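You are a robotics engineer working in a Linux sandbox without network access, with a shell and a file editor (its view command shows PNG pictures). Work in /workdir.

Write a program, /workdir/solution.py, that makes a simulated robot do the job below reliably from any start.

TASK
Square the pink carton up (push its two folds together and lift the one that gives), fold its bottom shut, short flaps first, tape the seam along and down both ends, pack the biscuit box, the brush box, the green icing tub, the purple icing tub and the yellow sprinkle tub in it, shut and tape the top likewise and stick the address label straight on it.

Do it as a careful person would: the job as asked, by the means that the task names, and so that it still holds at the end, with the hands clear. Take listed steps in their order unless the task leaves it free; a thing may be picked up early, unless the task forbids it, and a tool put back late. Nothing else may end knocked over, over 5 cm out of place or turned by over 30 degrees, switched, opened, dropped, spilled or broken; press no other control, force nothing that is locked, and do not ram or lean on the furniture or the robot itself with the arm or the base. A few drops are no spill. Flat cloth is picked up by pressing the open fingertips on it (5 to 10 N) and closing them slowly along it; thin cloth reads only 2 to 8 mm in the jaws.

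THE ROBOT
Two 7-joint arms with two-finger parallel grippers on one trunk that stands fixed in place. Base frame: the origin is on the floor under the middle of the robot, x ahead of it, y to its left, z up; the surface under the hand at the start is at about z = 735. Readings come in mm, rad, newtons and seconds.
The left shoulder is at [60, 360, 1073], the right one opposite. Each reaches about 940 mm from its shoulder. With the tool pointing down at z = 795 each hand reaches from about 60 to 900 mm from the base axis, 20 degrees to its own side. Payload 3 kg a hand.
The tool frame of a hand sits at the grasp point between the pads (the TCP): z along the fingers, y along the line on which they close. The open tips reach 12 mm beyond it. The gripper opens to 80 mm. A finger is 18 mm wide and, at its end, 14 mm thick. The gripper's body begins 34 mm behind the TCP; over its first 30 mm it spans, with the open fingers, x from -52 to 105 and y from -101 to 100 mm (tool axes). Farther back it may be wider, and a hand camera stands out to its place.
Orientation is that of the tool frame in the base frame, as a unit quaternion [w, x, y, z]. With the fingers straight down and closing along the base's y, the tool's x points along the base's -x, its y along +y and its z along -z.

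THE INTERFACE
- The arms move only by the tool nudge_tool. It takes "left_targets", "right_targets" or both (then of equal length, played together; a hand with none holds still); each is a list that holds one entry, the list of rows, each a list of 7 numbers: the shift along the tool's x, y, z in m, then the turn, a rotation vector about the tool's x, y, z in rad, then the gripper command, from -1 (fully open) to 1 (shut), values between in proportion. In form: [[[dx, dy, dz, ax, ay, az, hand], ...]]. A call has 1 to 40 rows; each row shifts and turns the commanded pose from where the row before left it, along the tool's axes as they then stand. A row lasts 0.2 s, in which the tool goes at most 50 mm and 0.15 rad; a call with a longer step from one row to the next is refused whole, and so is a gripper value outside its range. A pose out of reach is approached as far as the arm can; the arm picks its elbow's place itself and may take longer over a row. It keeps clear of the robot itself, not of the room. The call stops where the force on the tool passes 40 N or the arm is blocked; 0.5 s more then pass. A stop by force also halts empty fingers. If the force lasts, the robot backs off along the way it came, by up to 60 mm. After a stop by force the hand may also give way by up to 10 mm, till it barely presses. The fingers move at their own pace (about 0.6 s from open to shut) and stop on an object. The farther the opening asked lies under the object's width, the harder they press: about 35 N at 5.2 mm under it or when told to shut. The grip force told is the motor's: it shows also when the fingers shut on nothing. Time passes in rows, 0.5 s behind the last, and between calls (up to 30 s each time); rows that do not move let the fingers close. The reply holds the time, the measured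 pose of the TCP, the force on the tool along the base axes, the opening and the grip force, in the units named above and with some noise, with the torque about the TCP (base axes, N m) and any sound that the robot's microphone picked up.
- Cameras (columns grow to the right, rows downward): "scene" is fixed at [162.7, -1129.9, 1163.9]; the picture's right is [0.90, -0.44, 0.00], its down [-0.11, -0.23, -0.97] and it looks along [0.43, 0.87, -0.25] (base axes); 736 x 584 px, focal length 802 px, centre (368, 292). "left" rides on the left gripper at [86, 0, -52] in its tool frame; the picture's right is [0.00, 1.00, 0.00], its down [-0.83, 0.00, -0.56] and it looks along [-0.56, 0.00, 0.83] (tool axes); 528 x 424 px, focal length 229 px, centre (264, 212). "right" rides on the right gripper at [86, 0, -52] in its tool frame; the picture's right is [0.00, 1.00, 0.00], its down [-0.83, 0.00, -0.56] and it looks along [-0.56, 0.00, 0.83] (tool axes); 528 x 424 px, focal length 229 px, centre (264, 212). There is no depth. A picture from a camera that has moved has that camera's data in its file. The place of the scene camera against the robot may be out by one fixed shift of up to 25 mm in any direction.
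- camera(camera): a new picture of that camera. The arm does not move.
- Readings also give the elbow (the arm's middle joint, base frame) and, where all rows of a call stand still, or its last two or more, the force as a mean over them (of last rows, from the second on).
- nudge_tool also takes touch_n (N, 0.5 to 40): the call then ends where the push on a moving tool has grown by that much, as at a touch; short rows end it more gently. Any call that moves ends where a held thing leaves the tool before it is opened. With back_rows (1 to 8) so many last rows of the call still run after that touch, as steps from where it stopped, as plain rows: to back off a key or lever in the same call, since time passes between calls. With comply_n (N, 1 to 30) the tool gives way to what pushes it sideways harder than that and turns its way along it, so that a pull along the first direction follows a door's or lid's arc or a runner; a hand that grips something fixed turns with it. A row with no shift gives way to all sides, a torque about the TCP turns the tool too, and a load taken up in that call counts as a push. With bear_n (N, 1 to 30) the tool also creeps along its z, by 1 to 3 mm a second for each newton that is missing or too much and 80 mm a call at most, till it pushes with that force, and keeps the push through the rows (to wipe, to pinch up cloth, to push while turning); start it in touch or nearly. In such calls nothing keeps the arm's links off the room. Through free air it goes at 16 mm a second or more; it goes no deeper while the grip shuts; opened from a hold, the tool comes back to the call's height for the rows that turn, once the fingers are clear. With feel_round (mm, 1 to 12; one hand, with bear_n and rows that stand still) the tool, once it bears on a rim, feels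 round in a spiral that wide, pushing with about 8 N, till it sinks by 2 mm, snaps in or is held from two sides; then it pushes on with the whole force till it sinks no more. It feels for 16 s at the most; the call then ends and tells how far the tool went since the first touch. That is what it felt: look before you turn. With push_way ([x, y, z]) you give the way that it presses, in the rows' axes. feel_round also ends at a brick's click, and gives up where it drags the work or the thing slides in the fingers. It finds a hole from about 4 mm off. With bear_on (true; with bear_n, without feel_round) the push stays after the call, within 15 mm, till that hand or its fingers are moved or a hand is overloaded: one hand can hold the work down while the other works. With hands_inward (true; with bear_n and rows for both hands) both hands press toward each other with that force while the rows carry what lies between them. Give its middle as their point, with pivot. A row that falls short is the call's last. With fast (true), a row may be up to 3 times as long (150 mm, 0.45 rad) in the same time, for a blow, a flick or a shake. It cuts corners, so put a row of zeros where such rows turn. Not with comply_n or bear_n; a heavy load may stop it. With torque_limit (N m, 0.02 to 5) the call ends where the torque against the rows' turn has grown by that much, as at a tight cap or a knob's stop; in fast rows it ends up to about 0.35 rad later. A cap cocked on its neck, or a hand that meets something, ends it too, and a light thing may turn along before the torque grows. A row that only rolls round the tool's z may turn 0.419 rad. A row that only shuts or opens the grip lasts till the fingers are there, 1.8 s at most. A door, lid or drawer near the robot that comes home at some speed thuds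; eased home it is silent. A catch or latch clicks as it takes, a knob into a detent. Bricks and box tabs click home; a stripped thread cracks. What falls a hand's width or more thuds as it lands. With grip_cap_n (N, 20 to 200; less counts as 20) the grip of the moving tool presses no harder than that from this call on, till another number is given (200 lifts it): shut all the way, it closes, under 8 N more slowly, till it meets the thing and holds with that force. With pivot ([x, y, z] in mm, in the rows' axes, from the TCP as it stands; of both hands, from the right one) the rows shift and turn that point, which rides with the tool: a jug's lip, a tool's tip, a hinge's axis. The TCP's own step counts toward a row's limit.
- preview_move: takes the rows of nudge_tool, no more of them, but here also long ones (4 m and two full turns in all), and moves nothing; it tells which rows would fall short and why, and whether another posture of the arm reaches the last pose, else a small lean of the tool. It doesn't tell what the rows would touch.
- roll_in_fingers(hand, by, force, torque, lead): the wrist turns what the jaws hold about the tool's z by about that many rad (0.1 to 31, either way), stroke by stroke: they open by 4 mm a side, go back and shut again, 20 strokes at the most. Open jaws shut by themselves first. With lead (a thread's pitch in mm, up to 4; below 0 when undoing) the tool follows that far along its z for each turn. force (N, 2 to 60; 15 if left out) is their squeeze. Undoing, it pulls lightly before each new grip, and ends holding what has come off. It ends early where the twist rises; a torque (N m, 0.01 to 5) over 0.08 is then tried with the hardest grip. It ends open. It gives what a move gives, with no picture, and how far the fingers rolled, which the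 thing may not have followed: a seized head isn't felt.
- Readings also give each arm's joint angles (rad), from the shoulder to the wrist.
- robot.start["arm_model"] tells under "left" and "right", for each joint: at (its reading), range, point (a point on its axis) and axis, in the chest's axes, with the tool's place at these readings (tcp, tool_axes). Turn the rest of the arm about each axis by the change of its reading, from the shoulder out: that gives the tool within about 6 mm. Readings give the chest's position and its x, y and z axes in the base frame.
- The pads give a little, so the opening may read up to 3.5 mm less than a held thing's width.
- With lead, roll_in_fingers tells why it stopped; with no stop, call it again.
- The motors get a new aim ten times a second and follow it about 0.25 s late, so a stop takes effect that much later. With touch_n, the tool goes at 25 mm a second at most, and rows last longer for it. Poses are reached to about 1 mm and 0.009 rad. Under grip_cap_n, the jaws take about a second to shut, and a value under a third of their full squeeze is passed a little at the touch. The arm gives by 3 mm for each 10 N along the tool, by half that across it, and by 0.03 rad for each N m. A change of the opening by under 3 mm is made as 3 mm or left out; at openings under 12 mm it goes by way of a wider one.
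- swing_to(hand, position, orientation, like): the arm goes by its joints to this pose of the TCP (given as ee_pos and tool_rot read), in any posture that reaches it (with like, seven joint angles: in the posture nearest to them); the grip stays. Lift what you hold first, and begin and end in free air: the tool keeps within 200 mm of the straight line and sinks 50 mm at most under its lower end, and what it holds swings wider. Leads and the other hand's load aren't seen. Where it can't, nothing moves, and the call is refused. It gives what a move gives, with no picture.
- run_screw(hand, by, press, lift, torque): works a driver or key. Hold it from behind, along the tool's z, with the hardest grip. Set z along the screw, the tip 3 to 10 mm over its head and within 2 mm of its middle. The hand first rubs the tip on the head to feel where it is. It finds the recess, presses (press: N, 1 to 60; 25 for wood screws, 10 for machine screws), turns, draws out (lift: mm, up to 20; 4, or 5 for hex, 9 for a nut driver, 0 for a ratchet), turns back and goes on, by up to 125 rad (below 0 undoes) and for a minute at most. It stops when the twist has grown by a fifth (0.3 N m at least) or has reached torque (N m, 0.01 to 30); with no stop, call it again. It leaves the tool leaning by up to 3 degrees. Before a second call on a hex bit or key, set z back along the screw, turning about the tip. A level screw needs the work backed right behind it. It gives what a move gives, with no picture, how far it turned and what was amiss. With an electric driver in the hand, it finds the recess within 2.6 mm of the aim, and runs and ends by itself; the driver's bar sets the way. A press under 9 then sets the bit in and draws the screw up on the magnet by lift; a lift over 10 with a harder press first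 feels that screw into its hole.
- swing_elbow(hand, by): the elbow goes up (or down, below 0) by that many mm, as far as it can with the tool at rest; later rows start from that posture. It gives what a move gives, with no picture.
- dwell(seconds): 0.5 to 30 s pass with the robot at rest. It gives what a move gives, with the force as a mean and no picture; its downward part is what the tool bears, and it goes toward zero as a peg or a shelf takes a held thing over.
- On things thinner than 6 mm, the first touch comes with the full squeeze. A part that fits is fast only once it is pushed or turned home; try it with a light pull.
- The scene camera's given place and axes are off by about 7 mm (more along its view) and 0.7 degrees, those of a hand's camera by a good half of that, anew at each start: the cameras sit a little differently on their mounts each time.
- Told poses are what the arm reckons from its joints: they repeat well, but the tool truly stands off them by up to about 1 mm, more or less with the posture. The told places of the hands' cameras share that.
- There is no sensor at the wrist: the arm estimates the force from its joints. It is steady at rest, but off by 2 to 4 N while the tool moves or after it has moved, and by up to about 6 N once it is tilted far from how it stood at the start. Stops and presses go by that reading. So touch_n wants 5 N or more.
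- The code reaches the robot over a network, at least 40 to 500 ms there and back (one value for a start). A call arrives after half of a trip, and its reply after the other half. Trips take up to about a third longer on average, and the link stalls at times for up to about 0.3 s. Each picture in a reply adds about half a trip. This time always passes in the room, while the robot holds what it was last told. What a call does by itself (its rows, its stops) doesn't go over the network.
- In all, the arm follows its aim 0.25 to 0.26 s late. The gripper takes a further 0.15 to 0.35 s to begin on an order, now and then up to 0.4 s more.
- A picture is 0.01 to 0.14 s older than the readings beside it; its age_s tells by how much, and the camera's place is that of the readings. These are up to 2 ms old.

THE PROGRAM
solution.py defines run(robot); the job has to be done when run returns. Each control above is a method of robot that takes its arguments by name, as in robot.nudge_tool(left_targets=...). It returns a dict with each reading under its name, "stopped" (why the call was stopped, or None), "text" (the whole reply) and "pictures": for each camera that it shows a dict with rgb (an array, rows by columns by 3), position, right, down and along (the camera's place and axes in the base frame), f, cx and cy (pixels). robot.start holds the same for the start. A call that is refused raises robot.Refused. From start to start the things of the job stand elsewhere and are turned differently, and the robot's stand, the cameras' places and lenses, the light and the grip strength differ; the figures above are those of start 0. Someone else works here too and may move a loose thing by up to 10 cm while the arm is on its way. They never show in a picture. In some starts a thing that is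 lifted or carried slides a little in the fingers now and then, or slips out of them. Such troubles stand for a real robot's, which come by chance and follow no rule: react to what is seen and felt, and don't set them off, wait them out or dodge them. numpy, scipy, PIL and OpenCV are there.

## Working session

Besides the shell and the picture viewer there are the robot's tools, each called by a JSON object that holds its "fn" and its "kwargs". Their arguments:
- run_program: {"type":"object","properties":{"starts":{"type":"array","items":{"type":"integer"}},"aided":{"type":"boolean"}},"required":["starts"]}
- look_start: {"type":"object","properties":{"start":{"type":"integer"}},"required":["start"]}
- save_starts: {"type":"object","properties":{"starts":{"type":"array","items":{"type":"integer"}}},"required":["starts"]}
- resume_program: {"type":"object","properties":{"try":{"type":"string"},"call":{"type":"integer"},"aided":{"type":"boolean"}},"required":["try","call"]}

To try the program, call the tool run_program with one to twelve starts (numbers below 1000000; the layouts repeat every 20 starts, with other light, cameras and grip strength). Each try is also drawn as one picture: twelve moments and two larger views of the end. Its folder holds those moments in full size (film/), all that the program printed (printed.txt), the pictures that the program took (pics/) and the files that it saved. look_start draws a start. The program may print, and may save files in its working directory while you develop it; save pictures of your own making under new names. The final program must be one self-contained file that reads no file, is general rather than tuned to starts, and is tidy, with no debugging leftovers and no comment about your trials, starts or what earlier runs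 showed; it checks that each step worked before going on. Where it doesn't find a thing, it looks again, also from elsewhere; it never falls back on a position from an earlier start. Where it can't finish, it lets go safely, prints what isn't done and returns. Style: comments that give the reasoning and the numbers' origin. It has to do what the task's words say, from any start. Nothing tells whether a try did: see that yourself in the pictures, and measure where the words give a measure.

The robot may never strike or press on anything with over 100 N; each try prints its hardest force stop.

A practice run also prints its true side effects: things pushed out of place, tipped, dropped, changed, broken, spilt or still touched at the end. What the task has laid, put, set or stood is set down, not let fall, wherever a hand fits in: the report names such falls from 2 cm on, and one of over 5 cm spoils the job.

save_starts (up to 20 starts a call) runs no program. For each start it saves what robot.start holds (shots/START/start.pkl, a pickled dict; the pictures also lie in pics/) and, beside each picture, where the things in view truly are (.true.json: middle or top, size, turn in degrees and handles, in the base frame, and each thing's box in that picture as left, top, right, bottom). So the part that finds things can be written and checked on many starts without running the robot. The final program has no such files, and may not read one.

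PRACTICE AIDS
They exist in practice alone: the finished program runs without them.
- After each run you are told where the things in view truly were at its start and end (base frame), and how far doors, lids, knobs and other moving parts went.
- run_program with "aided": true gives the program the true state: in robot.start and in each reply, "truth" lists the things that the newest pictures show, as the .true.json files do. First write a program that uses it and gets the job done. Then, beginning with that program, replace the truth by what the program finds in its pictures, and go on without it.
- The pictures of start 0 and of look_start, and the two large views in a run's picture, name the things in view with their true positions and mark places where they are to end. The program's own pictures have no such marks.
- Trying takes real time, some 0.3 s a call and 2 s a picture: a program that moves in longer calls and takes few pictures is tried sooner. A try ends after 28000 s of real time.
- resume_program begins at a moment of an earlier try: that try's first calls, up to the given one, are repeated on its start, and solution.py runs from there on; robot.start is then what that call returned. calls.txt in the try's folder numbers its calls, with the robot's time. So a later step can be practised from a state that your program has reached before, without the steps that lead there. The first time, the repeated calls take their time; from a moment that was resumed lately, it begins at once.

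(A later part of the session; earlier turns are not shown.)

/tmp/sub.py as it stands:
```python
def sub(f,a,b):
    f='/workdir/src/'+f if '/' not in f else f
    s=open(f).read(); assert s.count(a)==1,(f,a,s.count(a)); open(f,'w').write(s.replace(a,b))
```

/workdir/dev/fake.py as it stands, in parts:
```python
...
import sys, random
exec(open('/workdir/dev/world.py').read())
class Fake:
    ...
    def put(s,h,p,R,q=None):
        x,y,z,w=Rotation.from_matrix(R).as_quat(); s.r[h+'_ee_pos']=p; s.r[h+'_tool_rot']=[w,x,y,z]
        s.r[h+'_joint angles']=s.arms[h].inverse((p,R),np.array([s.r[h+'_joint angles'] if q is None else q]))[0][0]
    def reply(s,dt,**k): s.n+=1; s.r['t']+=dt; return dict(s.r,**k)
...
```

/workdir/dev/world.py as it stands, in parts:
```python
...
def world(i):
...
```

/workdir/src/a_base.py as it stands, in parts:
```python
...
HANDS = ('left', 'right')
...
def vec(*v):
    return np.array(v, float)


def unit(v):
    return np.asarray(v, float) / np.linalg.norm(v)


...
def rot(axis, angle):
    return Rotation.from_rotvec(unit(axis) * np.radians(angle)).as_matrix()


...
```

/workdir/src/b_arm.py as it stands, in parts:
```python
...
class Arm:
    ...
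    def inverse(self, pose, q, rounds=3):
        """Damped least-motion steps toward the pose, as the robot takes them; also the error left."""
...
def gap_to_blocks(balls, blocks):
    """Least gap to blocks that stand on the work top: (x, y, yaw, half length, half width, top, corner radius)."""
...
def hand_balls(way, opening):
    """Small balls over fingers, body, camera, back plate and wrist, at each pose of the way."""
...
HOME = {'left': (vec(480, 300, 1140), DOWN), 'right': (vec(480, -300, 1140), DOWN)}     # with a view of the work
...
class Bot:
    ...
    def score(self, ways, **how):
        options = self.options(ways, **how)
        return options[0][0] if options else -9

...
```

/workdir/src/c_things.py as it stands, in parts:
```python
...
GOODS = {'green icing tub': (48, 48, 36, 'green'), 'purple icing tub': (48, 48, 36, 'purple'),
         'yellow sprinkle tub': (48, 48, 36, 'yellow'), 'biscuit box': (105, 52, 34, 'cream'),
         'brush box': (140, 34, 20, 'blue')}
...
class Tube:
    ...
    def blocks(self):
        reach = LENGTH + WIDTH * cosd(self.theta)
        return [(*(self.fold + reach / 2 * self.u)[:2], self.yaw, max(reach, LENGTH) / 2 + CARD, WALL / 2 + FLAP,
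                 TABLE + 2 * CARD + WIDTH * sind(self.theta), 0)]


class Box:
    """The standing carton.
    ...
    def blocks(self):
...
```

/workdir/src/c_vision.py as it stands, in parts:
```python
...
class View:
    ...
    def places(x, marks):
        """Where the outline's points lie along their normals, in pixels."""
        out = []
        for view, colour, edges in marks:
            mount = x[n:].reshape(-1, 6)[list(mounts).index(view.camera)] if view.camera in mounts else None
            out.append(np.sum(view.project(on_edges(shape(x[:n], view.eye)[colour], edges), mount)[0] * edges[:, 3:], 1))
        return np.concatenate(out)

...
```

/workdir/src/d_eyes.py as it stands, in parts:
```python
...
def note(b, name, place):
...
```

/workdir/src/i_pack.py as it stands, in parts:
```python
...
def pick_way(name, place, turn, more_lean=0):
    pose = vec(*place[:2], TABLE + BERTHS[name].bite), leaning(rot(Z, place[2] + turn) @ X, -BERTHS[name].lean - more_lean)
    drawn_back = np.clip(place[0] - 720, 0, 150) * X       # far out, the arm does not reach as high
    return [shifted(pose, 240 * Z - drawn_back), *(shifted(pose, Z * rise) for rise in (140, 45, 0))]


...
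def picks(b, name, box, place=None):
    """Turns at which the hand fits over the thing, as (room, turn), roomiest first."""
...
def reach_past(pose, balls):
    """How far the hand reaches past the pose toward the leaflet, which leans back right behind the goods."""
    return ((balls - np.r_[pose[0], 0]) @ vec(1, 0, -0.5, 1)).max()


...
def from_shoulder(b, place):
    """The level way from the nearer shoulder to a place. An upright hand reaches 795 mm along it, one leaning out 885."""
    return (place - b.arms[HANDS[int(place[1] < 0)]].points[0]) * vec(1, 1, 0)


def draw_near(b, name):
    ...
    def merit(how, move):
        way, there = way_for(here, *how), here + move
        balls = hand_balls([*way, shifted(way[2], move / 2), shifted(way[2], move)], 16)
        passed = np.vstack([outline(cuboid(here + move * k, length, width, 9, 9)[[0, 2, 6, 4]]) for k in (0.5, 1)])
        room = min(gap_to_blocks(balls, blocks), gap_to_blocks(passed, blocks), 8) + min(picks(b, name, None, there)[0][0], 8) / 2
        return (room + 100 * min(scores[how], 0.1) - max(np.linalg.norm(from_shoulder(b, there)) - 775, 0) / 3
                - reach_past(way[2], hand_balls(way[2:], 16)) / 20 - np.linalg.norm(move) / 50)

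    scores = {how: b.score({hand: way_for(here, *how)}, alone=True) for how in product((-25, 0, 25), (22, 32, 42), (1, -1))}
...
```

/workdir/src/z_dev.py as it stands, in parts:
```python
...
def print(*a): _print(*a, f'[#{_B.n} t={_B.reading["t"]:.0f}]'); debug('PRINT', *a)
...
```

```bash
cd /workdir; cat src/b_arm.py; cat src/k_main.py
```

```text
# ---------------------------------------------------------------- the arms

class Arm:
    """One arm's kinematics from robot.start['arm_model'], for many postures at once."""

    LINK_RADII = vec(65, 70, 60, 58, 36, 50, 55)       # upper arm, elbow, then along the forearm
    # Balls (x, y, z, radius; tool axes) that wrap the wrist, the gripper's body, its camera and the fingers.
    HAND = np.array([[0, 0, -240, 46], [0, 0, -207, 52], [0, 0, -160, 46], [0, 0, -115, 44]]
                    + [[0, y, -110, 28] for y in (-62, 62)] + [[0, y, -66, 33] for y in (-72, -36, 0, 36, 72)]
                    + [[86, 0, -52, 20], [55, 0, -78, 12], [-36, 0, -66, 18]] + [[0, y, -5, 18] for y in (-45, 45)], float)
    ELBOW, WRIST, GRIPPER, FINGERS, LOAD = 1, 7, 11, 21, 23        # where each part begins among the whole arm's balls
    STRETCHED = vec(-9, -9, -9, 0.65, -9, -9, -9)      # with less bend in the elbow, under 3 mm of reach are left

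    def __init__(self, model, chest, side):
        self.side = side
        self.zero, self.limits = np.array(model['at']), np.array(model['range'])
        self.points, self.axes = np.array(model['point']) + chest, np.array([unit(a) for a in model['axis']])
        self.tcp, self.tool = np.array(model['tcp']) + chest, np.array(model['tool_axes']).T
        self.cross = np.array([np.cross(np.eye(3), a) for a in self.axes])
        self.load = np.zeros((0, 4))                   # balls round what the hand holds

    def forward(self, q):
        d = (q - self.zero)[:, :, None, None]
        turns = np.eye(3) + np.sin(d) * self.cross + (1 - np.cos(d)) * (self.cross @ self.cross)
        R, t = np.tile(np.eye(3), (len(q), 1, 1)), np.zeros((len(q), 3))
        points, axes = np.empty((len(q), 7, 3)), np.empty((len(q), 7, 3))
        for i in range(7):
            points[:, i], axes[:, i] = R @ self.points[i] + t, R @ self.axes[i]
            R = R @ turns[:, i]
            t = points[:, i] - R @ self.points[i]
        return R @ self.tcp + t, R @ self.tool, points, axes

    def inverse(self, pose, q, rounds=3):
        """Damped least-motion steps toward the pose, as the robot takes them; also the error left."""
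        for k in range(rounds + 1):
            p, R, points, axes = self.forward(q)
            e = np.hstack([(pose[0] - p) / 300, Rotation.from_matrix(pose[1] @ R.transpose(0, 2, 1)).as_rotvec()])
            error = np.abs(e).max(1)
            if k == rounds or error.max() < 2e-3:
                return q, error
            J = np.concatenate([np.cross(axes, p[:, None] - points) / 300, axes], 2)
            dq = (J @ np.linalg.solve(J.transpose(0, 2, 1) @ J + 1e-3 * np.eye(6), e[..., None]))[..., 0]
            q = np.clip(q + dq * np.minimum(1, 0.4 / (np.abs(dq).max(1, keepdims=True) + 1e-9)), *self.limits.T)

    def postures(self, pose, now):
        """Distinct postures that reach the pose, from seeds near the present one and spread widely."""
        rng = np.random.default_rng(0)
        q = rng.uniform([-1.0, -0.6, -1.0, 1.2, -2.3, -0.3, -3.4], [1.4, 1.0, 1.0, 2.8, 2.3, 2.8, 1.9], (90, 7))
        q[0], q[1:20] = now, now + rng.normal(0, 0.3, (19, 7))
        q, error = self.inverse(pose, np.clip(q, *self.limits.T), 40)
        kept = []
        for one in q[error < 3e-3]:
            if all(np.abs(one - other).max() > 0.12 for other in kept):
                kept.append(one)
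        return np.array(kept).reshape(-1, 7)

    def follow(self, q, way):
        track = []
        for pose in way:
            q, error = self.inverse(pose, q)
            track.append((q, error))
        return map(np.array, zip(*track))

    def balls(self, q):
        """Balls (x, y, z, radius) round the links, the hand and the load."""
        p, R, points, axes = self.forward(q.reshape(-1, 7))
        elbow, wrist, beam = points[:, 3], points[:, 4], -self.side * 80 * axes[:, 5]
        forearm = 384 * np.sign(np.sum(axes[:, 4] * (wrist - elbow), 1, keepdims=True)) * axes[:, 4]
        links = np.stack([(points[:, 1] + 2 * points[:, 2]) / 3, elbow, wrist - 0.8 * forearm, wrist - 0.55 * forearm,
                          wrist - 0.28 * forearm + beam, wrist + beam, wrist], 1)
        carried = np.vstack([self.HAND, self.load])
        middles = np.concatenate([links, p[:, None] + carried[:, :3] @ R.transpose(0, 2, 1)], 1)
        radii = np.broadcast_to(np.r_[self.LINK_RADII, carried[:, 3]][:, None], (*middles.shape[:2], 1))
        return np.concatenate([middles, radii], 2).reshape(*q.shape[:-1], -1, 4)


def gap_between(a, b, grippers=False):
    """Least gap between two arms' balls. Grippers and loads, placed on purpose, may be left out against each other."""
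    a, b = a[..., :, None, :], b[..., None, :, :]
    gaps = np.linalg.norm(a[..., :3] - b[..., :3], axis=-1) - a[..., 3] - b[..., 3]
    if not grippers:
        gaps[..., Arm.GRIPPER:, Arm.GRIPPER:] = np.inf
    return gaps.min((-1, -2))


def gap_to_blocks(balls, blocks):
    """Least gap to blocks that stand on the work top: (x, y, yaw, half length, half width, top, corner radius)."""
    x, y, z, r = np.moveaxis(balls, -1, 0)
    gaps = np.full(x.shape, 500.0)
    for bx, by, yaw, length, width, top, corner in blocks:
        along, across = (x - bx) * cosd(yaw) + (y - by) * sind(yaw), (y - by) * cosd(yaw) - (x - bx) * sind(yaw)
        along, across = np.abs(along) - length + corner, np.abs(across) - width + corner
        aside = np.hypot(np.maximum(along, 0), np.maximum(across, 0)) + np.minimum(np.maximum(along, across), 0) - corner
        inside = np.minimum(np.maximum(aside, z - top), 0)
        gaps = np.minimum(gaps, np.hypot(np.maximum(aside, 0), np.maximum(z - top, 0)) + inside)
    return (gaps - r).min(-1)


def hand_balls(way, opening):
    """Small balls over fingers, body, camera, back plate and wrist, at each pose of the way."""
    shape = np.array([[0, side * (opening / 2 + y), z, 9] for side in (1, -1) for y, z in ((6, 4), (9, -10), (14, -25))]
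                     + [[x, y, z, r] for wide, z, r in ((14, -40, 6), (22, -70, 10), (18, -95, 10)) for x in (wide, -wide)
                        for y in np.linspace(r - 101, 101 - r, 11)]
                     + [[92, 0, -61, 21], [55, 0, -78, 10]] + [[-48, y, z, 5] for y in (14, -14) for z in (-55, -84)]
                     + Arm.HAND[Arm.HAND[:, 2] < -100].tolist())
    return np.vstack([np.c_[p + shape[:, :3] @ R.T, shape[:, 3]] for p, R in way])


def gap_to_room(balls, blocks):
    """Least gap to the wall on the left, to the trunk and, for the links, to what stands on the work top."""
    x, y, z, r = np.moveaxis(balls, -1, 0)
    links = (np.minimum(510 - y, z - TABLE) - r)[..., :Arm.WRIST]      # they stray from the plan by up to 25 mm
    return np.min([(np.minimum(535 - y, np.hypot(x + 20, y) - 115) - r).min(-1), links.min(-1),
                   gap_to_blocks(balls[..., :Arm.WRIST, :], blocks)], 0)


def elbow_gap(balls):
    """The elbow's housing stands 105 mm out to the side, farther than its ball, and so is the first to meet the wall."""
    return 520 - 105 - balls[..., Arm.ELBOW, 1]


def plan(arms, now, ways, blocks, stay=(), alone=False):
    """Postures to begin the ways in, best first, as (score, {hand: joint angles}).

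    The robot keeps its posture along rows, so the start has to suit the whole way. The score is the
    least of: room to the joints' limits in rad, gaps in 100 mm, and a penalty for poses out of reach.
    Hands in `stay` keep the posture they have; with `alone` the other arm will be out of the way.
    """
    ways, found = filled(ways, 40, 0.15), {}
    for hand, arm in arms.items():
        if hand not in ways:
            found[hand] = now[hand][None], np.ones(1), np.zeros(1), arm.balls(now[hand][None])[None]
            continue
        q = now[hand][None] if hand in stay else arm.postures(ways[hand][0], now[hand])
        if not len(q):
            return []
        track, error = arm.follow(q, ways[hand])
        balls = arm.balls(track)
        room = np.minimum(track - np.maximum(arm.limits[:, 0], Arm.STRETCHED), arm.limits[:, 1] - track).min((0, 2))
        score = np.min([room - 10 * np.maximum(error.max(0) - 0.01, 0), gap_to_room(balls, blocks).min(0) / 100,
                        (balls[:, :, 1, 2].min(0) - 1050) / 300], 0)
        # With the first and third axes in line, the robot shares the turn between them up to 0.65 rad otherwise than asked.
        in_line = np.abs(q[:, 1]) < 0.1
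        score = np.where(np.abs(q[:, None] - q).max(2) <= 0.65 * np.outer(in_line, in_line), score, np.inf).min(1)
        score = np.minimum(score, elbow_gap(balls).min(0) / 100)
        # A short swing that does not dip on its way from rest, a smooth track and an upright elbow are liked.
        heights = arm.forward(np.linspace(arm.zero, q, 6).reshape(-1, 7))[0][:, 2].reshape(6, -1)
        cost = (0.02 * np.linalg.norm(q - now[hand], axis=1) + np.maximum(heights[::5].min(0) - heights.min(0) - 30, 0) / 300
                + 0.1 * np.abs(np.diff(track, axis=0, append=track[-1:])).max((0, 2))
                + 0.03 * np.abs(track[:, :, [0, 2]]).mean((0, 2)))
        best = np.argsort(cost - np.minimum(score, 0.35))[:12]
        found[hand] = q[best], score[best], cost[best], balls[::2, best]
    (ql, sl, cl, bl), (qr, sr, cr, br) = found['left'], found['right']
    apart = 1 if alone else gap_between(bl[:, :, None], br[:, None]).min(0) / 100
    scores = np.array(np.broadcast_arrays(sl[:, None], sr, apart))
    score = scores.min(0)
    merit = np.minimum(score, 0.3) + 0.5 * np.minimum(scores, 0.35).sum(0) - cl[:, None] - cr
    order = zip(*np.unravel_index(np.argsort(-merit, axis=None), merit.shape))
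    return [(score[i, j], {'left': ql[i], 'right': qr[j]}) for i, j in order]


Hold = namedtuple('Hold', 'name place grip')       # a thing, where it stood, and the hand's pose that took it there
HOME = {'left': (vec(480, 300, 1140), DOWN), 'right': (vec(480, -300, 1140), DOWN)}     # with a view of the work
PARK = {'left': (vec(580, 420, 1200), DOWN), 'right': (vec(580, -420, 1200), DOWN)}     # out of the other's way


def other(hand):
    return HANDS[hand == 'left']


class Bot:
    """The robot, moved by poses in the base frame, and what it knows of the work."""

    def __init__(self, robot):
        self.robot, self.reading, self.heard = robot, dict(robot.start), Counter()
        chest = np.array(robot.start['chest position'])
        self.arms = {hand: Arm(robot.start['arm_model'][hand], chest, side) for hand, side in zip(HANDS, (1, -1))}
        self.aim = {hand: self.pose(hand) for hand in HANDS}
        self.opening = {hand: 80 for hand in HANDS}
        self.mounts, self.casts, self.lessons = {camera: np.zeros(6) for camera in CAMERAS}, {}, 0
        self.tube = self.box = self.edge = None        # the carton lying or standing; the work top's near edge
        self.places, self.blocks = {}, {}              # what stands about, by name: (x, y, yaw) and the room it takes
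        self.held, self.packed = {}, []                # a Hold by hand; what has gone into or onto the carton
        self.taken, self.fallen = {}, {}               # where things were first taken; which way fallen tubs' lids point
        self.gun_place = None                          # where the tape gun is to be put back, while it is away

    def get(self, hand, what):
        return np.array(self.reading[f'{hand}_{what}'], float)

    def pose(self, hand):
        w, x, y, z = self.get(hand, 'tool_rot')
        return self.get(hand, 'ee_pos'), Rotation.from_quat([x, y, z, w]).as_matrix()

    def balls(self, hand):
        return self.arms[hand].balls(self.get(hand, 'joint angles'))

    def call(self, control, **arguments):
        try:
            reply = getattr(self.robot, control)(**arguments)
        except self.robot.Refused as refusal:
            raise Refusal(f'{control} refused: {refusal}')
        self.reading.update(reply)
        for sounds in re.findall(r'heard: (.*)', reply['text']):
            self.heard.update(sounds.split(', '))
        if slip := re.search(r'(left|right) hand\): the held thing left', reply['stopped'] or ''):
            self.aim = {hand: self.pose(hand) for hand in HANDS}
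            raise Trouble(f'the {self.unload(slip[1])} has slipped out of the hand')
        return reply

    def go(self, ways, step=40, turn=0.13, still=0, jaws=None, **options):
        """Follows the ways by rows of at most `step` mm and `turn` rad, then rests for `still` rows.

        Returns True where a touch that was asked for ended the move; any other stop is a Trouble.
        """
        ways = filled({hand: [self.aim[hand], *way] for hand, way in ways.items()}, step, turn)
        rows = {}
        for hand, way in ways.items():
            way += way[-1:] * still
            if jaws is not None:
                self.opening[hand] = jaws
            rows[hand] = [[*map(float, R.T @ (q - p) / 1000), *map(float, Rotation.from_matrix(R.T @ Q).as_rotvec()),
                           float(1 - self.opening[hand] / 40)] for (p, R), (q, Q) in zip(way, way[1:])]
        for i in range(0, len(rows[hand]), 40):
            reply = self.call('nudge_tool', **{f'{hand}_targets': [rows[hand][i:i + 40]] for hand in ways}, **options)
            if reply['stopped'] or 'out of reach' in reply['text']:
                self.aim.update({hand: self.pose(hand) for hand in ways})
                if reply['stopped'] and 'touch_n' in options:
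                    return True
                raise Trouble(reply['stopped'] or 'a pose was out of reach')
        self.aim.update({hand: way[-1] for hand, way in ways.items()})
        return False

    def move(self, hand, *way, **how):
        return self.go({hand: way}, **how)

    def shift(self, hand, by, **how):
        return self.move(hand, shifted(self.aim[hand], by), **how)

    def jaws(self, hand, opening, still=4, **options):
        self.move(hand, self.aim[hand], jaws=opening, still=still, **options)

    def take(self, hand, name, width, balls):
        """Shuts the jaws on a thing; lets go again unless they read about its width. `balls` wrap it, in tool axes."""
        opening = self.opening[hand]
        self.jaws(hand, 0)
        if not -5 < self.get(hand, 'grip_width') - width < 3:          # the pads give by up to 3.5 mm
            self.jaws(hand, opening)
            raise Trouble(f'the {name} is not between the fingers')
        self.held[hand], self.arms[hand].load = Hold(name, self.places[name], self.aim[hand]), balls
        self.taken.setdefault(name, self.places[name])
        del self.blocks[name]

    def check_hold(self, hand):
        if self.get(hand, 'grip_width') < 8:
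            raise Trouble(f'the {self.unload(hand)} has slipped out of the hand')

    def unload(self, hand):
        """Notes that the hand is empty, and tells what it held."""
        self.arms[hand].load = np.zeros((0, 4))
        return self.held.pop(hand).name if hand in self.held else 'load'

    def let_go(self, hand, opening):
        self.jaws(hand, opening)
        self.unload(hand)

    def drag(self, hand, start, end):
        """Slides a flat thing under the two fingertips, which press on it with some 10 N."""
        self.move(hand, shifted(start, 20 * Z))
        if not self.move(hand, shifted(start, -6 * Z), step=4, touch_n=7):
            raise Trouble('the fingertips meet nothing')
        down = (self.aim[hand][0][2] - start[0][2] - 3.5) * Z
        self.move(hand, shifted(start, down), shifted(end, down), step=5, turn=0.03, still=2)
        self.move(hand, shifted(end, 200 * Z))

    def dwell(self, seconds):
        self.call('dwell', seconds=seconds)

    def clutter(self, *but):
        return [block for name, blocks in self.blocks.items() if name not in ('carton', *but) for block in blocks]

    def options(self, ways, **how):
        return plan(self.arms, {hand: self.get(hand, 'joint angles') for hand in HANDS}, ways, self.clutter(), **how)

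    def score(self, ways, **how):
        options = self.options(ways, **how)
        return options[0][0] if options else -9

    def ready(self, ways, jaws=None, stay=(), alone=False):
        """Swings to the first poses of the ways, in postures that suit the whole of them."""
        firsts = {hand: way[0] for hand, way in ways.items() if hand not in stay}
        for _ in range(3):
            options = self.options(ways, stay=stay, alone=alone)
            if not options:
                raise Trouble('no posture reaches the place')
            if jaws is not None and any(self.opening[hand] != jaws for hand in firsts):
                self.go({hand: [self.aim[hand]] for hand in firsts}, jaws=jaws)
            self.travel(firsts, options)
            # The robot may land in another posture than was asked for; a further, short swing mends that.
            wanted, got = options[0][0], self.score(ways, stay=HANDS, alone=alone)
            if got > min(wanted, 0.15) - 0.05:
                return
        if got < min(wanted, 0) - 0.1:
            raise Trouble('the arms do not get into postures that suit')

    def travel(self, poses, options):
        """Swings the hands to these poses, in the best of the postures that have a clear route, else any route."""
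        refused = {hand: [] for hand in poses}
        options = options[:1] * 2 + options[:40]           # the best posture is worth more than one route
        good = [(-10, posture) for score, posture in options[:10] if score > min(options[0][0], 0.12) - 0.02]
        for least, posture in good + [(-np.inf, posture) for _, posture in options]:
            waiting = [hand for hand, pose in poses.items() if steps_between(self.aim[hand], pose, 2, 0.02) > 1
                       or np.abs(posture[hand] - self.get(hand, 'joint angles')).max() > 0.05]
            while waiting:
                routes = [(*self.route(hand, poses[hand], posture[hand], refused[hand]), hand) for hand in waiting]
                gap, route, hand = max(routes, key=lambda r: r[0])
                if gap < least or not all(r[1] for r in routes):
                    break
                if not all(self.leg(hand, *leg, gap, refused[hand]) for leg in route):
                    break
                waiting.remove(hand)
            else:
                return
        raise Trouble('the arms find no way to their places')

    def route(self, hand, pose, posture, refused):
        """The least gap on the best route there, and its swings as (pose, posture); none of them has been refused yet.

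        A swing goes evenly by the joints. Where that is not clear, it is made higher up or by way of the rest pose.
        """
        arm, now = self.arms[hand], self.get(hand, 'joint angles')
        neighbour, blocks = self.balls(other(hand)), self.clutter() + self.blocks.get('carton', [])

        def leg(pose, near):
            return pose, arm.inverse(pose, near[None], 20)[0][0]

        def gap(route):
            stops = [now] + [q for _, q in route]
            gaps = [25]
            for a, b in zip(stops, stops[1:]):
                track = np.linspace(a, b, 16)[1:-1]
                balls, heights = arm.balls(track), arm.forward(np.vstack([a, b, track]))[0][:, 2]
                gaps += [gap_to_blocks(balls, blocks).min(), gap_between(balls, neighbour, True).min(), elbow_gap(balls).min(),
                         gap_to_room(balls, blocks).min() + 15, heights[2:].min() - heights[:2].min() + 60]
            return min(gaps)

        def untried(route):
            stops = [now] + [q for _, q in route]
            return all(np.abs(np.r_[a, b] - ends).max() > 0.1 for a, b in zip(stops, stops[1:]) for ends in refused)

        goal, rest = (pose, posture), leg(HOME[hand], arm.zero)
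        up = leg(shifted(self.aim[hand], np.clip(1260 - self.aim[hand][0][2], 0, 110) * Z), now)
        over = leg(shifted(pose, 110 * Z), posture)
        routes = [[rest, goal], [up, rest, goal]]
        if all(np.abs(posture - ends[7:]).max() > 0.5 for ends in refused):
            routes += [[goal], [up, goal]]
        routes += [[*route[:-1], over, goal] for route in routes]
        if np.abs(rest[1] - now).max() < 0.1:
            routes = [[leg for leg in route if leg is not rest] for route in routes]
        return max(((gap(route), route) for route in routes if untried(route)), key=lambda r: r[0] - 2 * len(r[1]),
                   default=(0, []))

    def leg(self, hand, pose, posture, gap, refused):
        """One leg of a route. The robot does not always find a distant posture: a clear leg is then made in short swings."""
        now = self.get(hand, 'joint angles')
        stops = np.linspace(now, posture, int(np.abs(posture - now).max() / 0.3) + 2)[1:]
        poses = [*zip(*self.arms[hand].forward(stops)[:2])][:-1] + [pose]
        if self.swing(hand, pose, posture) or gap > 10 and all(self.swing(hand, *stop) for stop in zip(poses, stops)):
            return True
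        refused.append(np.r_[now, posture])
        return False

    def swing(self, hand, pose, posture):
        x, y, z, w = map(float, Rotation.from_matrix(pose[1]).as_quat())
        try:
            reply = self.call('swing_to', hand=hand, position=pose[0].tolist(), orientation=[w, x, y, z],
                              like=posture.tolist())
        except Refusal:
            return False
        self.aim[hand] = self.pose(hand)
        if reply['stopped']:
            raise Trouble(reply['stopped'])
        return True

    def withdraw(self):
        """Lifts the hands straight up out of whatever they are in: empty ones first, and of those the higher one."""
        if elbow_gap(self.balls('left')) < 0:
            with suppress(Trouble):
                self.call('swing_elbow', hand='left', by=40)           # at its highest it is off the wall
        self.aim = {hand: self.pose(hand) for hand in HANDS}
        clear = max([TABLE + 200] + [block[5] + 70 for block in self.blocks.get('carton', [])])
        for _ in range(2):
            for hand in sorted(HANDS, key=lambda hand: (hand in self.held, -self.aim[hand][0][2])):
                with suppress(Trouble):                    # as high as it goes; the swing from there checks its way
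                    self.lift(hand, clear + 130 * (hand in self.held))
            self.part_arms()

    def lift(self, hand, height):
        """Straight up toward this height, as far as the other arm leaves room."""
        arm, rises = self.arms[hand], np.arange(0, max(height - self.aim[hand][0][2], 0) + 10, 15)
        track, _ = arm.follow(self.get(hand, 'joint angles')[None], [shifted(self.aim[hand], rise * Z) for rise in rises])
        gaps = gap_between(arm.balls(track[:, 0]), self.balls(other(hand)), True)
        if rise := rises[np.logical_and.accumulate(gaps > min(gaps[0] - 2, 10))][-1]:
            self.shift(hand, rise * Z, step=15)

    def part_arms(self):
        """Where the arms are too close for a swing, steps one hand at a time the way that frees them most."""
        def gaps(hand, by):
            arm, blocks = self.arms[hand], self.clutter() + self.blocks.get('carton', [])
            q, error = arm.inverse(shifted(self.aim[hand], by), self.get(hand, 'joint angles')[None], 10)
            balls = arm.balls(q[0])
            room = min(gap_to_blocks(balls, blocks), gap_to_room(balls, blocks), 20) - 1e3 * error[0]
            return gap_between(balls, self.balls(other(hand)), True), room

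        def merit(hand, by):
            (apart, room), (_, before) = gaps(hand, by), gaps(hand, 0 * by)
            return apart + 2 * min(room - before, 0)

        steps = [(hand, 30 * unit(by)) for hand in HANDS for by in (X, -X, Y, -Y, Z, X + Z, Z - X, Y + Z, Z - Y)]
        for _ in range(8):
            if gaps('left', 0 * Z)[0] < 35:
                with suppress(Trouble):
                    self.shift(*max(steps, key=lambda step: merit(*step)), step=10)

    def rest(self, places, *hands):
        """Swings the hands to their places of rest, HOME or PARK."""
        away = [hand for hand in hands or HANDS if steps_between(self.aim[hand], places[hand], 5, 0.1) > 1]
        if away:
            self.ready({hand: [places[hand]] for hand in away})

    def home(self, *hands):
        self.rest(HOME, *hands)

    def park(self, *hands):
        self.rest(PARK, *hands)


# ---------------------------------------------------------------- the job

STEPS = (('finding the things', survey), ('squaring the carton up', square_up), ('standing it bottom up', upend),
         ('folding the bottom shut', shut), ('taping the bottom', seal), ('turning the carton over', turn_over),
         ('opening its top out', open_out), *((f'packing the {name}', partial(pack, name=name)) for name in GOODS),
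         ('folding the top shut', shut_top), ('taping the top', seal), ('sticking the label on', stick_label))
TRIES = 8                        # each step looks at how things stand and does only what is still missing


def give_up(b):
    """Sets down what is still held and rests the hands."""
    for hand, hold in list(b.held.items()):
        if hold.name == 'tape gun':
            put_gun_back(b)
        else:
            set_back(b, hand)
    b.home()


def carry_out(b, words, step):
    for tried in range(TRIES):
        try:
            if tried and step is not survey and not b.held:
                survey(b)
            step(b)
            return True
        except Trouble as trouble:
            print(f'While {words}: {trouble}.')
            b.withdraw()
    return False


def run(robot):
    b = Bot(robot)
    for k, (words, step) in enumerate(STEPS):
        if not carry_out(b, words, step):
            print('Not done: ' + ', '.join(words for words, _ in STEPS[k:]) + '.')
            try:
                give_up(b)
            except Trouble as trouble:
                print(f'While clearing the hands: {trouble}.')
            return
    print('The carton is packed, taped and labelled.')
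```

```bash
cd /workdir; cat dev/world.py; cat src/c_things.py; OMP_NUM_THREADS=1 timeout 500 python3 /tmp/r2.py
```

```text
import sys, glob, json, pickle, time
for f in sorted(glob.glob('/workdir/src/[a-y]_*.py')): exec(open(f).read())
np.set_printoptions(precision=1, suppress=True, linewidth=200)
def heading(v): return np.degrees(np.arctan2(v[1], v[0]))
class Rb:
    def __init__(s,i): s.start=pickle.load(open(f'/workdir/shots/{i%20}/start.pkl','rb'))
def things(i):
    seen={}
    for f in sorted(glob.glob(f'/workdir/shots/{i}/pics/000_*.true.json')):
        for t in json.load(open(f))['things']: seen[t['name']]=t
    for d in sorted(glob.glob(f'/workdir/runs/*_start{i}/looks.jsonl')):
        for l in list(open(d))[:3]:
            l=json.loads(l)
            if l['n']<16:
                for n,t in l['truth'].items(): seen.setdefault(n,t)
    return seen
def true_tube(T):
    if 'pink carton' in T:
        c = T['pink carton']; u = vec(cosd(c['yaw']), sind(c['yaw']), 0); o = vec(*c['centre'])
    else:
        w = T['pink carton back wall']; v = vec(*w['axis']) * np.sign(w['axis'][0]); u = np.cross(v, Z); o = vec(*w['centre']) - u * 150
    return Tube(*(o - 105 * u)[:2], heading(u), 2)
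def world(i):
    b=Bot(Rb(i)); T=things(i); b.missing=[]
    for name in (*GOODS,'tape gun','label'):
        t=T.get({'tape gun': 'red tape gun', 'label': 'address label'}.get(name, name))
        if not t: b.missing.append(name); continue
        note(b,name,vec(*t.get('handles',[t['centre']])[0][:2], t['yaw']+90*(name=='label')))
    b.tube=true_tube(T); b.edge=(b.tube.fold+180*b.tube.u)[0]-150; b.T=T
    return b

# ---------------------------------------------------------------- the things' shapes

TABLE = 735                      # height of the work top
LENGTH, WIDTH, WALL = 210, 150, 101      # the carton between its creases
FLAP, CARD = 75, 3
FLAT = 2                         # the angle that the card's thickness leaves between the walls of the flat carton
END = LENGTH / 2 + CARD          # from the carton's middle to the outside of an end wall
SIDES = ('left', 'right', 'far', 'near')   # the standing carton's flaps, as the robot sees them
# Length, width, height and colour of the goods, in the order of packing.
GOODS = {'green icing tub': (48, 48, 36, 'green'), 'purple icing tub': (48, 48, 36, 'purple'),
         'yellow sprinkle tub': (48, 48, 36, 'yellow'), 'biscuit box': (105, 52, 34, 'cream'),
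         'brush box': (140, 34, 20, 'blue')}
LABEL_LENGTH, LABEL_WIDTH, FEEDER_TOP = 114, 76, TABLE + 75
TIP = 12.4                       # a fingertip's reach beyond the TCP; it is 18 wide


class Tube:
    """The carton lying on its front wall, flat or opened to the angle `theta`.

    `fold` is the middle of its left fold, `u` points to the right one and `v` toward the top flaps.
    """

    def __init__(self, x, y, yaw, theta):
        self.fold, self.yaw, self.theta = vec(x, y, TABLE), yaw, theta
        self.u = vec(cosd(yaw), sind(yaw), 0)
        self.v = np.cross(Z, self.u)

    def numbers(self):
        return vec(*self.fold[:2], self.yaw, self.theta)

    def blocks(self):
        reach = LENGTH + WIDTH * cosd(self.theta)
        return [(*(self.fold + reach / 2 * self.u)[:2], self.yaw, max(reach, LENGTH) / 2 + CARD, WALL / 2 + FLAP,
                 TABLE + 2 * CARD + WIDTH * sind(self.theta), 0)]


class Box:
    """The standing carton.

    `rim` is the middle between the upper long creases, `s` points along the seam to the left and `f`
    across it, away from the robot. `skew` is how far the end walls are turned from square, and `flaps`
    tells how far each upper flap is folded in (0 upright, 90 shut), by the way it lies from the middle.
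    """

    def __init__(self, x, y, yaw, upright, skew=0.0, flaps=(0, 0, 0, 0)):
        self.upright, self.skew, self.flaps = upright, skew, dict(zip(SIDES, flaps))
        self.rim = vec(x, y, TABLE + WALL + (CARD if upright else FLAP + 0.5))
        self.yaw = wrap(yaw - 90, 180) + 90
        self.s = vec(cosd(self.yaw), sind(self.yaw), 0)
        self.f = np.cross(self.s, Z)
        self.top = self.rim + CARD * Z

    def numbers(self):
        return vec(*self.rim[:2], self.yaw, self.skew, *self.flaps.values())

    def foot(self, height):
        return vec(*self.rim[:2], TABLE + height)

    def surrounds(self, place):
        off = vec(*place[:2], 0) - self.rim
        return abs(off @ self.s) < LENGTH / 2 and abs(off @ self.f) < WIDTH / 2

    def blocks(self):
        def out(*sides):
            return max(CARD, *(-FLAP * sind(self.flaps[side]) for side in sides))

        top = self.rim[2] + max(CARD, *(FLAP * cosd(self.flaps[side]) + CARD for side in SIDES))
        return [(*self.rim[:2], self.yaw, LENGTH / 2 + out('left', 'right'), WIDTH / 2 + CARD, top, 0),
                (*self.rim[:2], self.yaw, END, WIDTH / 2 + out('far', 'near'), top, 0)]


def tip_pose(point, R, edge):
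    """The pose that puts a fingertip's edge (+1: the one on the camera's side) on a point."""
    return point - R @ vec(9 * edge, 0, TIP), R


def leaning(out, lean):
    """Fingers down, the hand leaning by this much toward `out`, with its camera on that side."""
    return frame(-Z * cosd(lean) - out * sind(lean), out)
8 biscuit box (886, 92, 107)
   slide left [-100.  -40.    0.] z [ 0.5 -0.2 -0.8] x [-0.8  0.3 -0.5] score 0.15 room 4
  -> [786.  52. 107.] [('l', 180, 0, 0.19), ('l', 180, 8, 0.26), ('l', 180, 16, 0.31)] [(np.float64(10.110117872875648), 180)] 3
0 biscuit box (882, 61, -54)
   slide left [-120.    0.    0.] z [ 0.5 -0.2 -0.8] x [-0.8  0.3 -0.5] score 0.11 room -6
  -> [762.  61. -54.] [('l', 180, 0, -0.3)] [(15, 180)] 3
17 biscuit box (900, 60, -101)
   slide left [-80.  40.   0.] z [ 0.5 -0.5 -0.7] x [ 0.5 -0.5  0.7] score -0.02 room 0
   slide left [-20.  20.   0.] z [ 0.4  0.  -0.9] x [-0.9 -0.1 -0.4] score 0.37 room 0
  -> [ 800.  120. -101.] [('l', 180, 0, 0.16), ('l', 180, 8, 0.09)] [(15, 180)] 5
11 biscuit box (930, 70, -22)
   slide left [-80.  40.   0.] z [ 0.6 -0.2 -0.7] x [ 0.7 -0.2  0.7] score -0.35 room 10
  -> [850. 110. -22.] [('l', 0, 0, 0.12), ('l', 0, 8, 0.21), ('l', 0, 16, 0.24)] [(15, 180)] 3
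17 brush box (860, -10, -102)
   slide right [-20. -40.   0.] z [ 0.5  0.2 -0.8] x [0.8 0.3 0.5] score 0.04 room 12
   slide right [-20. -40.   0.] z [ 0.3  0.1 -0.9] x [0.9 0.3 0.4] score 0.18 room 9
  -> [ 820.  -90. -102.] [('r', 180, 16, 0.11)] [(15, 180)] 5
4 biscuit box (860, 119, -30)
  -> [860. 119. -30.] [('l', 0, 0, 0.05), ('l', 0, 8, 0.16), ('l', 0, 16, 0.18)] [(15, 180)] 1
17 green icing tub (880, -190, 0)
  -> [ 880. -190.    0.] [('r', 345, 0, 0.12), ('r', 345, 8, 0.19), ('r', 345, 16, 0.21), ('r', 330, 0, 0.05), ('r', 330, 8, 0.13)] [(15, 345)] 11
```

```bash
cd /workdir; cat > /tmp/r3.py <<'E'
exec(open('/workdir/dev/world.py').read())
i,name,pl,bx=(0,'biscuit box',(882,61,-54),(510,-55))
b=world(i); note(b,name,vec(*pl)); b.box=Box(*bx,90,True,0,(-72,)*4); b.blocks['carton']=b.box.blocks()
for n in list(GOODS)[:list(GOODS).index(name)]: b.blocks.pop(n)
for h in HANDS:
    q=b.arms[h].inverse(HOME[h],b.arms[h].zero[None],30)[0][0]; b.reading[h+'_joint angles']=q; b.aim[h]=HOME[h]
print({k:v for k,v in b.places.items()}); print(b.blocks)
for p in ((882,61),(842,61),(802,61),(762,61),(802,101),(802,21),(762,21),(762,101),(842,101)):
    note(b,name,vec(*p,-54)); print(p,[(round(r),t) for r,t in picks(b,name,None)],[(h[0],t,l,round(float(b.score({h:pick_way(name,b.places[name],t,l)},alone=True)),2)) for h in HANDS for t in (0,180) for l in (0,16)])
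E
OMP_NUM_THREADS=1 python3 /tmp/r3.py; ls runs | tail -30 | tr '\n' ' '; cat runs/096_start440/printed.txt | head -20
```

```text
{'green icing tub': array([ 752., -253.,  -94.]), 'purple icing tub': array([564., 355., -59.]), 'yellow sprinkle tub': array([658., 207., 125.]), 'biscuit box': array([882.,  61., -54.]), 'brush box': array([ 792., -124.,  -71.]), 'tape gun': array([ 544., -407.,    3.]), 'label': array([811., 202.,   6.])}
{'biscuit box': [(np.float64(882.0), np.float64(61.0), np.float64(-54.0), 52.5, 26.0, 769, 0.0)], 'brush box': [(np.float64(792.0), np.float64(-124.0), np.float64(-71.0), 70.0, 17.0, 755, 0.0)], 'tape gun': [(np.float64(553.9862953475457), np.float64(-406.47664043757055), np.float64(3.0), 70, 14, 780, 5), (np.float64(675.4046573037988), np.float64(-373.076320381315), np.float64(3.0), 53, 53, 793, 53), (np.float64(759.4903893158776), np.float64(-410.7272124290857), np.float64(3.0), 33, 30, 793, 10)], 'label': [(np.float64(824.9233065351558), np.float64(203.46339848574715), np.float64(6.0), 71, 60, 810, 0)], 'carton': [(np.float64(510.0), np.float64(-55.0), 90.0, np.float64(176.3292387221365), 78.0, np.float64(865.176274578121), 0), (np.float64(510.0), np.float64(-55.0), 90.0, 108.0, np.float64(146.3292387221365), np.float64(865.176274578121), 0)]}
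(882, 61) [(15, 180), (15, 0)] [('l', 0, 0, -1.81), ('l', 0, 16, -1.24), ('l', 180, 0, -3.52), ('l', 180, 16, -9.0), ('r', 0, 0, -3.82), ('r', 0, 16, -3.65), ('r', 180, 0, -9.0), ('r', 180, 16, -9.0)]
(842, 61) [(15, 180), (10, 0)] [('l', 0, 0, -0.2), ('l', 0, 16, 0.09), ('l', 180, 0, -2.47), ('l', 180, 16, -9.0), ('r', 0, 0, -2.81), ('r', 0, 16, -2.72), ('r', 180, 0, -3.1), ('r', 180, 16, -3.21)]
(802, 61) [(15, 180), (6, 0)] [('l', 0, 0, 0.15), ('l', 0, 16, 0.16), ('l', 180, 0, -1.63), ('l', 180, 16, -9.0), ('r', 0, 0, -1.85), ('r', 0, 16, -1.74), ('r', 180, 0, -1.99), ('r', 180, 16, -2.35)]
(762, 61) [(15, 180), (1, 0)] [('l', 0, 0, 0.27), ('l', 0, 16, 0.16), ('l', 180, 0, -0.3), ('l', 180, 16, -9.0), ('r', 0, 0, -0.9), ('r', 0, 16, -0.97), ('r', 180, 0, -0.97), ('r', 180, 16, -1.35)]
(802, 101) [(-7, 180), (-14, 0)] [('l', 0, 0, 0.12), ('l', 0, 16, 0.23), ('l', 180, 0, -1.32), ('l', 180, 16, -9.0), ('r', 0, 0, -9.0), ('r', 0, 16, -9.0), ('r', 180, 0, -9.0), ('r', 180, 16, -9.0)]
(802, 21) [(15, 180), (15, 0)] [('l', 0, 0, 0.11), ('l', 0, 16, 0.09), ('l', 180, 0, -2.04), ('l', 180, 16, -9.0), ('r', 0, 0, -1.33), ('r', 0, 16, -1.0), ('r', 180, 0, -1.74), ('r', 180, 16, -2.04)]
(762, 21) [(15, 180), (15, 0)] [('l', 0, 0, 0.25), ('l', 0, 16, 0.11), ('l', 180, 0, -1.05), ('l', 180, 16, -9.0), ('r', 0, 0, 0.06), ('r', 0, 16, 0.02), ('r', 180, 0, -0.3), ('r', 180, 16, -0.91)]
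(762, 101) [(-7, 180), (-14, 0)] [('l', 0, 0, 0.19), ('l', 0, 16, 0.23), ('l', 180, 0, 0.14), ('l', 180, 16, -9.0), ('r', 0, 0, -9.0), ('r', 0, 16, -9.0), ('r', 180, 0, -9.0), ('r', 180, 16, -9.0)]
(842, 101) [(-4, 180), (-14, 0)] [('l', 0, 0, 0.0), ('l', 0, 16, 0.17), ('l', 180, 0, -2.31), ('l', 180, 16, -9.0), ('r', 0, 0, -9.0), ('r', 0, 16, -9.0), ('r', 180, 0, -9.0), ('r', 180, 16, -9.0)]
090_start5 091_start412 091_start413 091_start414 091_start415 091_start416 091_start417 091_start418 091_start419 091_start420 091_start421 091_start422 091_start423 092_start417 093_start417 094_start417 095_start417 096_start424 096_start425 096_start426 096_start427 096_start428 096_start429 096_start430 096_start431 096_start433 096_start434 096_start437 096_start440 097_start8 While packing the biscuit box: the biscuit box has been moved.
While packing the biscuit box: a pose was out of reach.
While packing the biscuit box: a pose was out of reach.
While packing the biscuit box: a pose was out of reach.
While packing the biscuit box: a pose was out of reach.
While packing the biscuit box: a pose was out of reach.
While packing the biscuit box: a pose was out of reach.
While packing the biscuit box: a pose was out of reach.
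Not done: packing the biscuit box, packing the brush box, folding the top shut, taping the top, sticking the label on.
```

```bash
cd /workdir; python3 - <<'E'
exec(open('/tmp/sub.py').read())
sub('i_pack.py','''        room = min(gap_to_blocks(balls, blocks), gap_to_blocks(passed, blocks), 8) + min(picks(b, name, None, there)[0][0], 8) / 2
        return (room + 100 * min(scores[how], 0.1) - max(np.linalg.norm(from_shoulder(b, there)) - 775, 0) / 3
                - reach_past(way[2], hand_balls(way[2:], 16)) / 20 - np.linalg.norm(move) / 50)
''','''        room, out = min(gap_to_blocks(balls, blocks), gap_to_blocks(passed, blocks), 8), from_shoulder(b, there)
        # Far out, a thing can only be taken by a hand that does not lean away from the robot.
        later = max(room for room, turn in picks(b, name, None, there) if rot(Z, here[2] + turn) @ X @ unit(out) > -0.3)
        return (room + 3 * min(room, 0) + min(later, 8) + 100 * min(scores[how], 0.1) - max(np.linalg.norm(out) - 790, 0) / 3
                - reach_past(way[2], hand_balls(way[2:], 16)) / 20 - np.linalg.norm(move) / 50)
''')
E
OMP_NUM_THREADS=1 timeout 500 python3 /tmp/r2.py
```

```text
8 biscuit box (886, 92, 107)
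   slide left [-100.  -40.    0.] z [ 0.5 -0.2 -0.8] x [-0.8  0.3 -0.5] score 0.15 room 4
  -> [786.  52. 107.] [('l', 180, 0, 0.19), ('l', 180, 8, 0.26), ('l', 180, 16, 0.31)] [(np.float64(10.110117872875648), 180)] 3
0 biscuit box (882, 61, -54)
   slide left [-80. -40.   0.] z [ 0.4 -0.4 -0.8] x [ 0.6 -0.6  0.5] score 0.02 room 2
  -> [802.  21. -54.] [('l', 0, 0, 0.11), ('l', 0, 8, 0.13), ('l', 0, 16, 0.09)] [(15, 180)] 3
17 biscuit box (900, 60, -101)
   slide left [-60.  20.   0.] z [ 0.5 -0.5 -0.7] x [ 0.5 -0.5  0.7] score -0.02 room 6
   slide left [-20.   0.   0.] z [ 0.3 -0.1 -0.9] x [-0.9  0.3 -0.4] score 0.28 room 7
   slide left [-20.   0.   0.] z [ 0.4  0.  -0.9] x [0.9 0.1 0.4] score 0.34 room 2
  -> [ 800.   80. -101.] [('l', 0, 0, 0.16), ('l', 0, 8, 0.15), ('l', 0, 16, 0.13)] [(15, 180)] 8
11 biscuit box (930, 70, -22)
   slide left [-80.  40.   0.] z [ 0.6 -0.2 -0.7] x [ 0.7 -0.2  0.7] score -0.35 room 10
  -> [850. 110. -22.] [('l', 0, 0, 0.12), ('l', 0, 8, 0.21), ('l', 0, 16, 0.24)] [(15, 180)] 3
17 brush box (860, -10, -102)
   slide right [-20. -40.   0.] z [ 0.5  0.2 -0.8] x [0.8 0.3 0.5] score 0.04 room 12
   slide right [-20. -40.   0.] z [ 0.3  0.1 -0.9] x [0.9 0.3 0.4] score 0.18 room 9
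  -> [ 820.  -90. -102.] [('r', 180, 16, 0.11)] [(15, 180)] 6
4 biscuit box (860, 119, -30)
  -> [860. 119. -30.] [('l', 0, 0, 0.05), ('l', 0, 8, 0.16), ('l', 0, 16, 0.18)] [(15, 180)] 1
17 green icing tub (880, -190, 0)
  -> [ 880. -190.    0.] [('r', 345, 0, 0.12), ('r', 345, 8, 0.19), ('r', 345, 16, 0.21), ('r', 330, 0, 0.05), ('r', 330, 8, 0.13)] [(15, 345)] 11
```

```bash
cd /workdir; ls runs/096_start431 runs/096_start431/film; for s in 424 431 430; do echo == $s; cat runs/096_start$s/printed.txt | head -4; tail -5 runs/096_start$s/calls.txt | cut -c1-200; done; cat /tmp/sw.py; grep -n "def gun_shape" -A28 src/c_vision.py; grep -n "def work_place" -A28 src/g_carry.py
```

```text
runs/096_start431:
calls.txt
film
film.png
pics
printed.txt
solution.py

runs/096_start431/film:
00_0s.png
01_123s.png
02_255s.png
03_460s.png
04_646s.png
05_687s.png
06_816s.png
07_893s.png
08_977s.png
09_1063s.png
10_1072s.png
11_1115s.png
== 424
While taping the top: the tape gun has slipped out of the hand.
The tape gun has been dropped and is not seen, so it is not put back.
While sticking the label on: the label is not seen.
While sticking the label on: the label is not seen.
682 1417.1 s swing_to
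683 1419.7 s swing_to
684 1420.0 s camera
685 1420.5 s camera
686 1421.1 s camera
== 431
While taping the top: the tape gun has slipped out of the hand.
While taping the top: the tape gun is not seen.
While taping the top: the tape gun is not seen.
While taping the top: the tape gun is not seen.
693 1108.9 s swing_to
694 1110.5 s nudge_tool
695 1110.6 s camera
696 1112.7 s nudge_tool
697 1114.6 s swing_to
== 430
While taping the bottom: the tape gun has slipped out of the hand.
The tape gun has been dropped and is not seen, so it is not put back.
While taping the top: the tape gun has been moved.
While taping the top: the tape gun is not seen.
640 1249.5 s swing_to
641 1250.7 s swing_to
642 1251.9 s swing_to
643 1256.5 s swing_to
644 1257.8 s swing_to
src=open('/workdir/dev/fake.py').read().split("for a in sys.argv[1:]:")[0]
exec(src)
COM=(vec(130,10,0)-GUN_GRIP)@GUN_TO_TOOL
_sw=Fake.swing_to
def swing_to(s,hand,position,orientation,like):
    q0=np.array(s.r[hand+'_joint angles']); r=_sw(s,hand,position,orientation,like)
    if hand=='right' and B.held:
        tr=np.linspace(q0,s.r[hand+'_joint angles'],7); p,R,_,_=s.arms[hand].forward(tr); c=p+R@COM
        print('  ',q0,'->',tr[-1]); print('      ',' '.join(f'({x-B.edge:.0f},{y:.0f},{z-TABLE:.0f})' for x,y,z in c))
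    return r
Fake.swing_to=swing_to
def find_carton(b,views): b.blocks['carton']=b.box.blocks(); return True
for i in map(int,sys.argv[1:]):
  for up in (False,True):
    WORLD=world(i); FK=Fake(i,0); B=b=Bot(FK); b.places,b.blocks,b.edge,b.lessons=WORLD.places,WORLD.blocks,WORLD.edge,1
    if 'tape gun' not in b.places: continue
    if up:
        for n in GOODS: b.blocks.pop(n,None)
    b.box=work_place(b,up); b.box.flaps.update(left=90,right=90,far=60,near=60); b.blocks['carton']=b.box.blocks()
    print('layout',i,'up',up,'edge',round(b.edge),'gun',b.places['tape gun'],'box',b.box.rim)
    b.home(); take_gun(b)
    try: Strip(b).lay()
    except Trouble as t: print(t)
    print('  back'); put_gun_back(b)
299:def gun_shape(place, eye):
300-    """The handle, the hub and the roll of the lying tape gun."""
301-    return {'red': [cuboid(place, 128, 20.7, 15.3, 43.4, 6.5), cylinder(place, 35, 53, 53.7, 130.5, 27.2)],
302-            'orange': [cylinder(place, 53.2, 5, 54.2, 130.5, 27.2)]}
303-
304-
305-def label_shape(height):
306-    return lambda place, eye: {'white': [cuboid(place, LABEL_LENGTH, LABEL_WIDTH, height - TABLE, height - TABLE)]}
19:def work_place(b, upright):
20-    """Where the carton is shut and taped. The arms need it at least 440 mm ahead for that."""
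21-    peeling = hand_balls(peel_way(b.places['label'])[1:3], 50)
22-
23-    def hands_for(box):
24-        if upright:
25-            return clasp(box.rim - 14 * Z, 90, 0, 14)
26-        return clasp(box.foot(146) + 37 * box.f, 90, 30, 14) + clasp(box.top - 75 * Z, 90, 180, 14)
27-
28-    def room_at(box):
29-        return min(gap_to_blocks(taping_balls(box), b.blocks['label']), gap_to_blocks(peeling, box.blocks()) if upright else 15)
30-
31-    return best_place(b, upright, 440, hands_for, room_at)
32-
33-
34-def clasp(middle, yaw, roll, gap, pitch=7):
35-    """Both hands with their fingertips flat on the end walls, `gap` off them; at roll 0 the cameras are up.
36-
37-    Only the tips' flat ends have grip on card, so the hands slope by no more than 7 degrees while they hold.
38-    """
39-    s, pitch = vec(cosd(yaw), sind(yaw), 0), pitch * cosd(roll)
40-    poses = []
41-    for out in (s, -s):
42-        up = rot(s, roll) @ Z
43-        R = frame(-out * cosd(pitch) - up * sind(pitch), up)
44-        poses.append((middle + out * (END + gap + 9 * sind(abs(pitch))) - R[:, 2] * TIP, R))
45-    return poses
46-
47-
```

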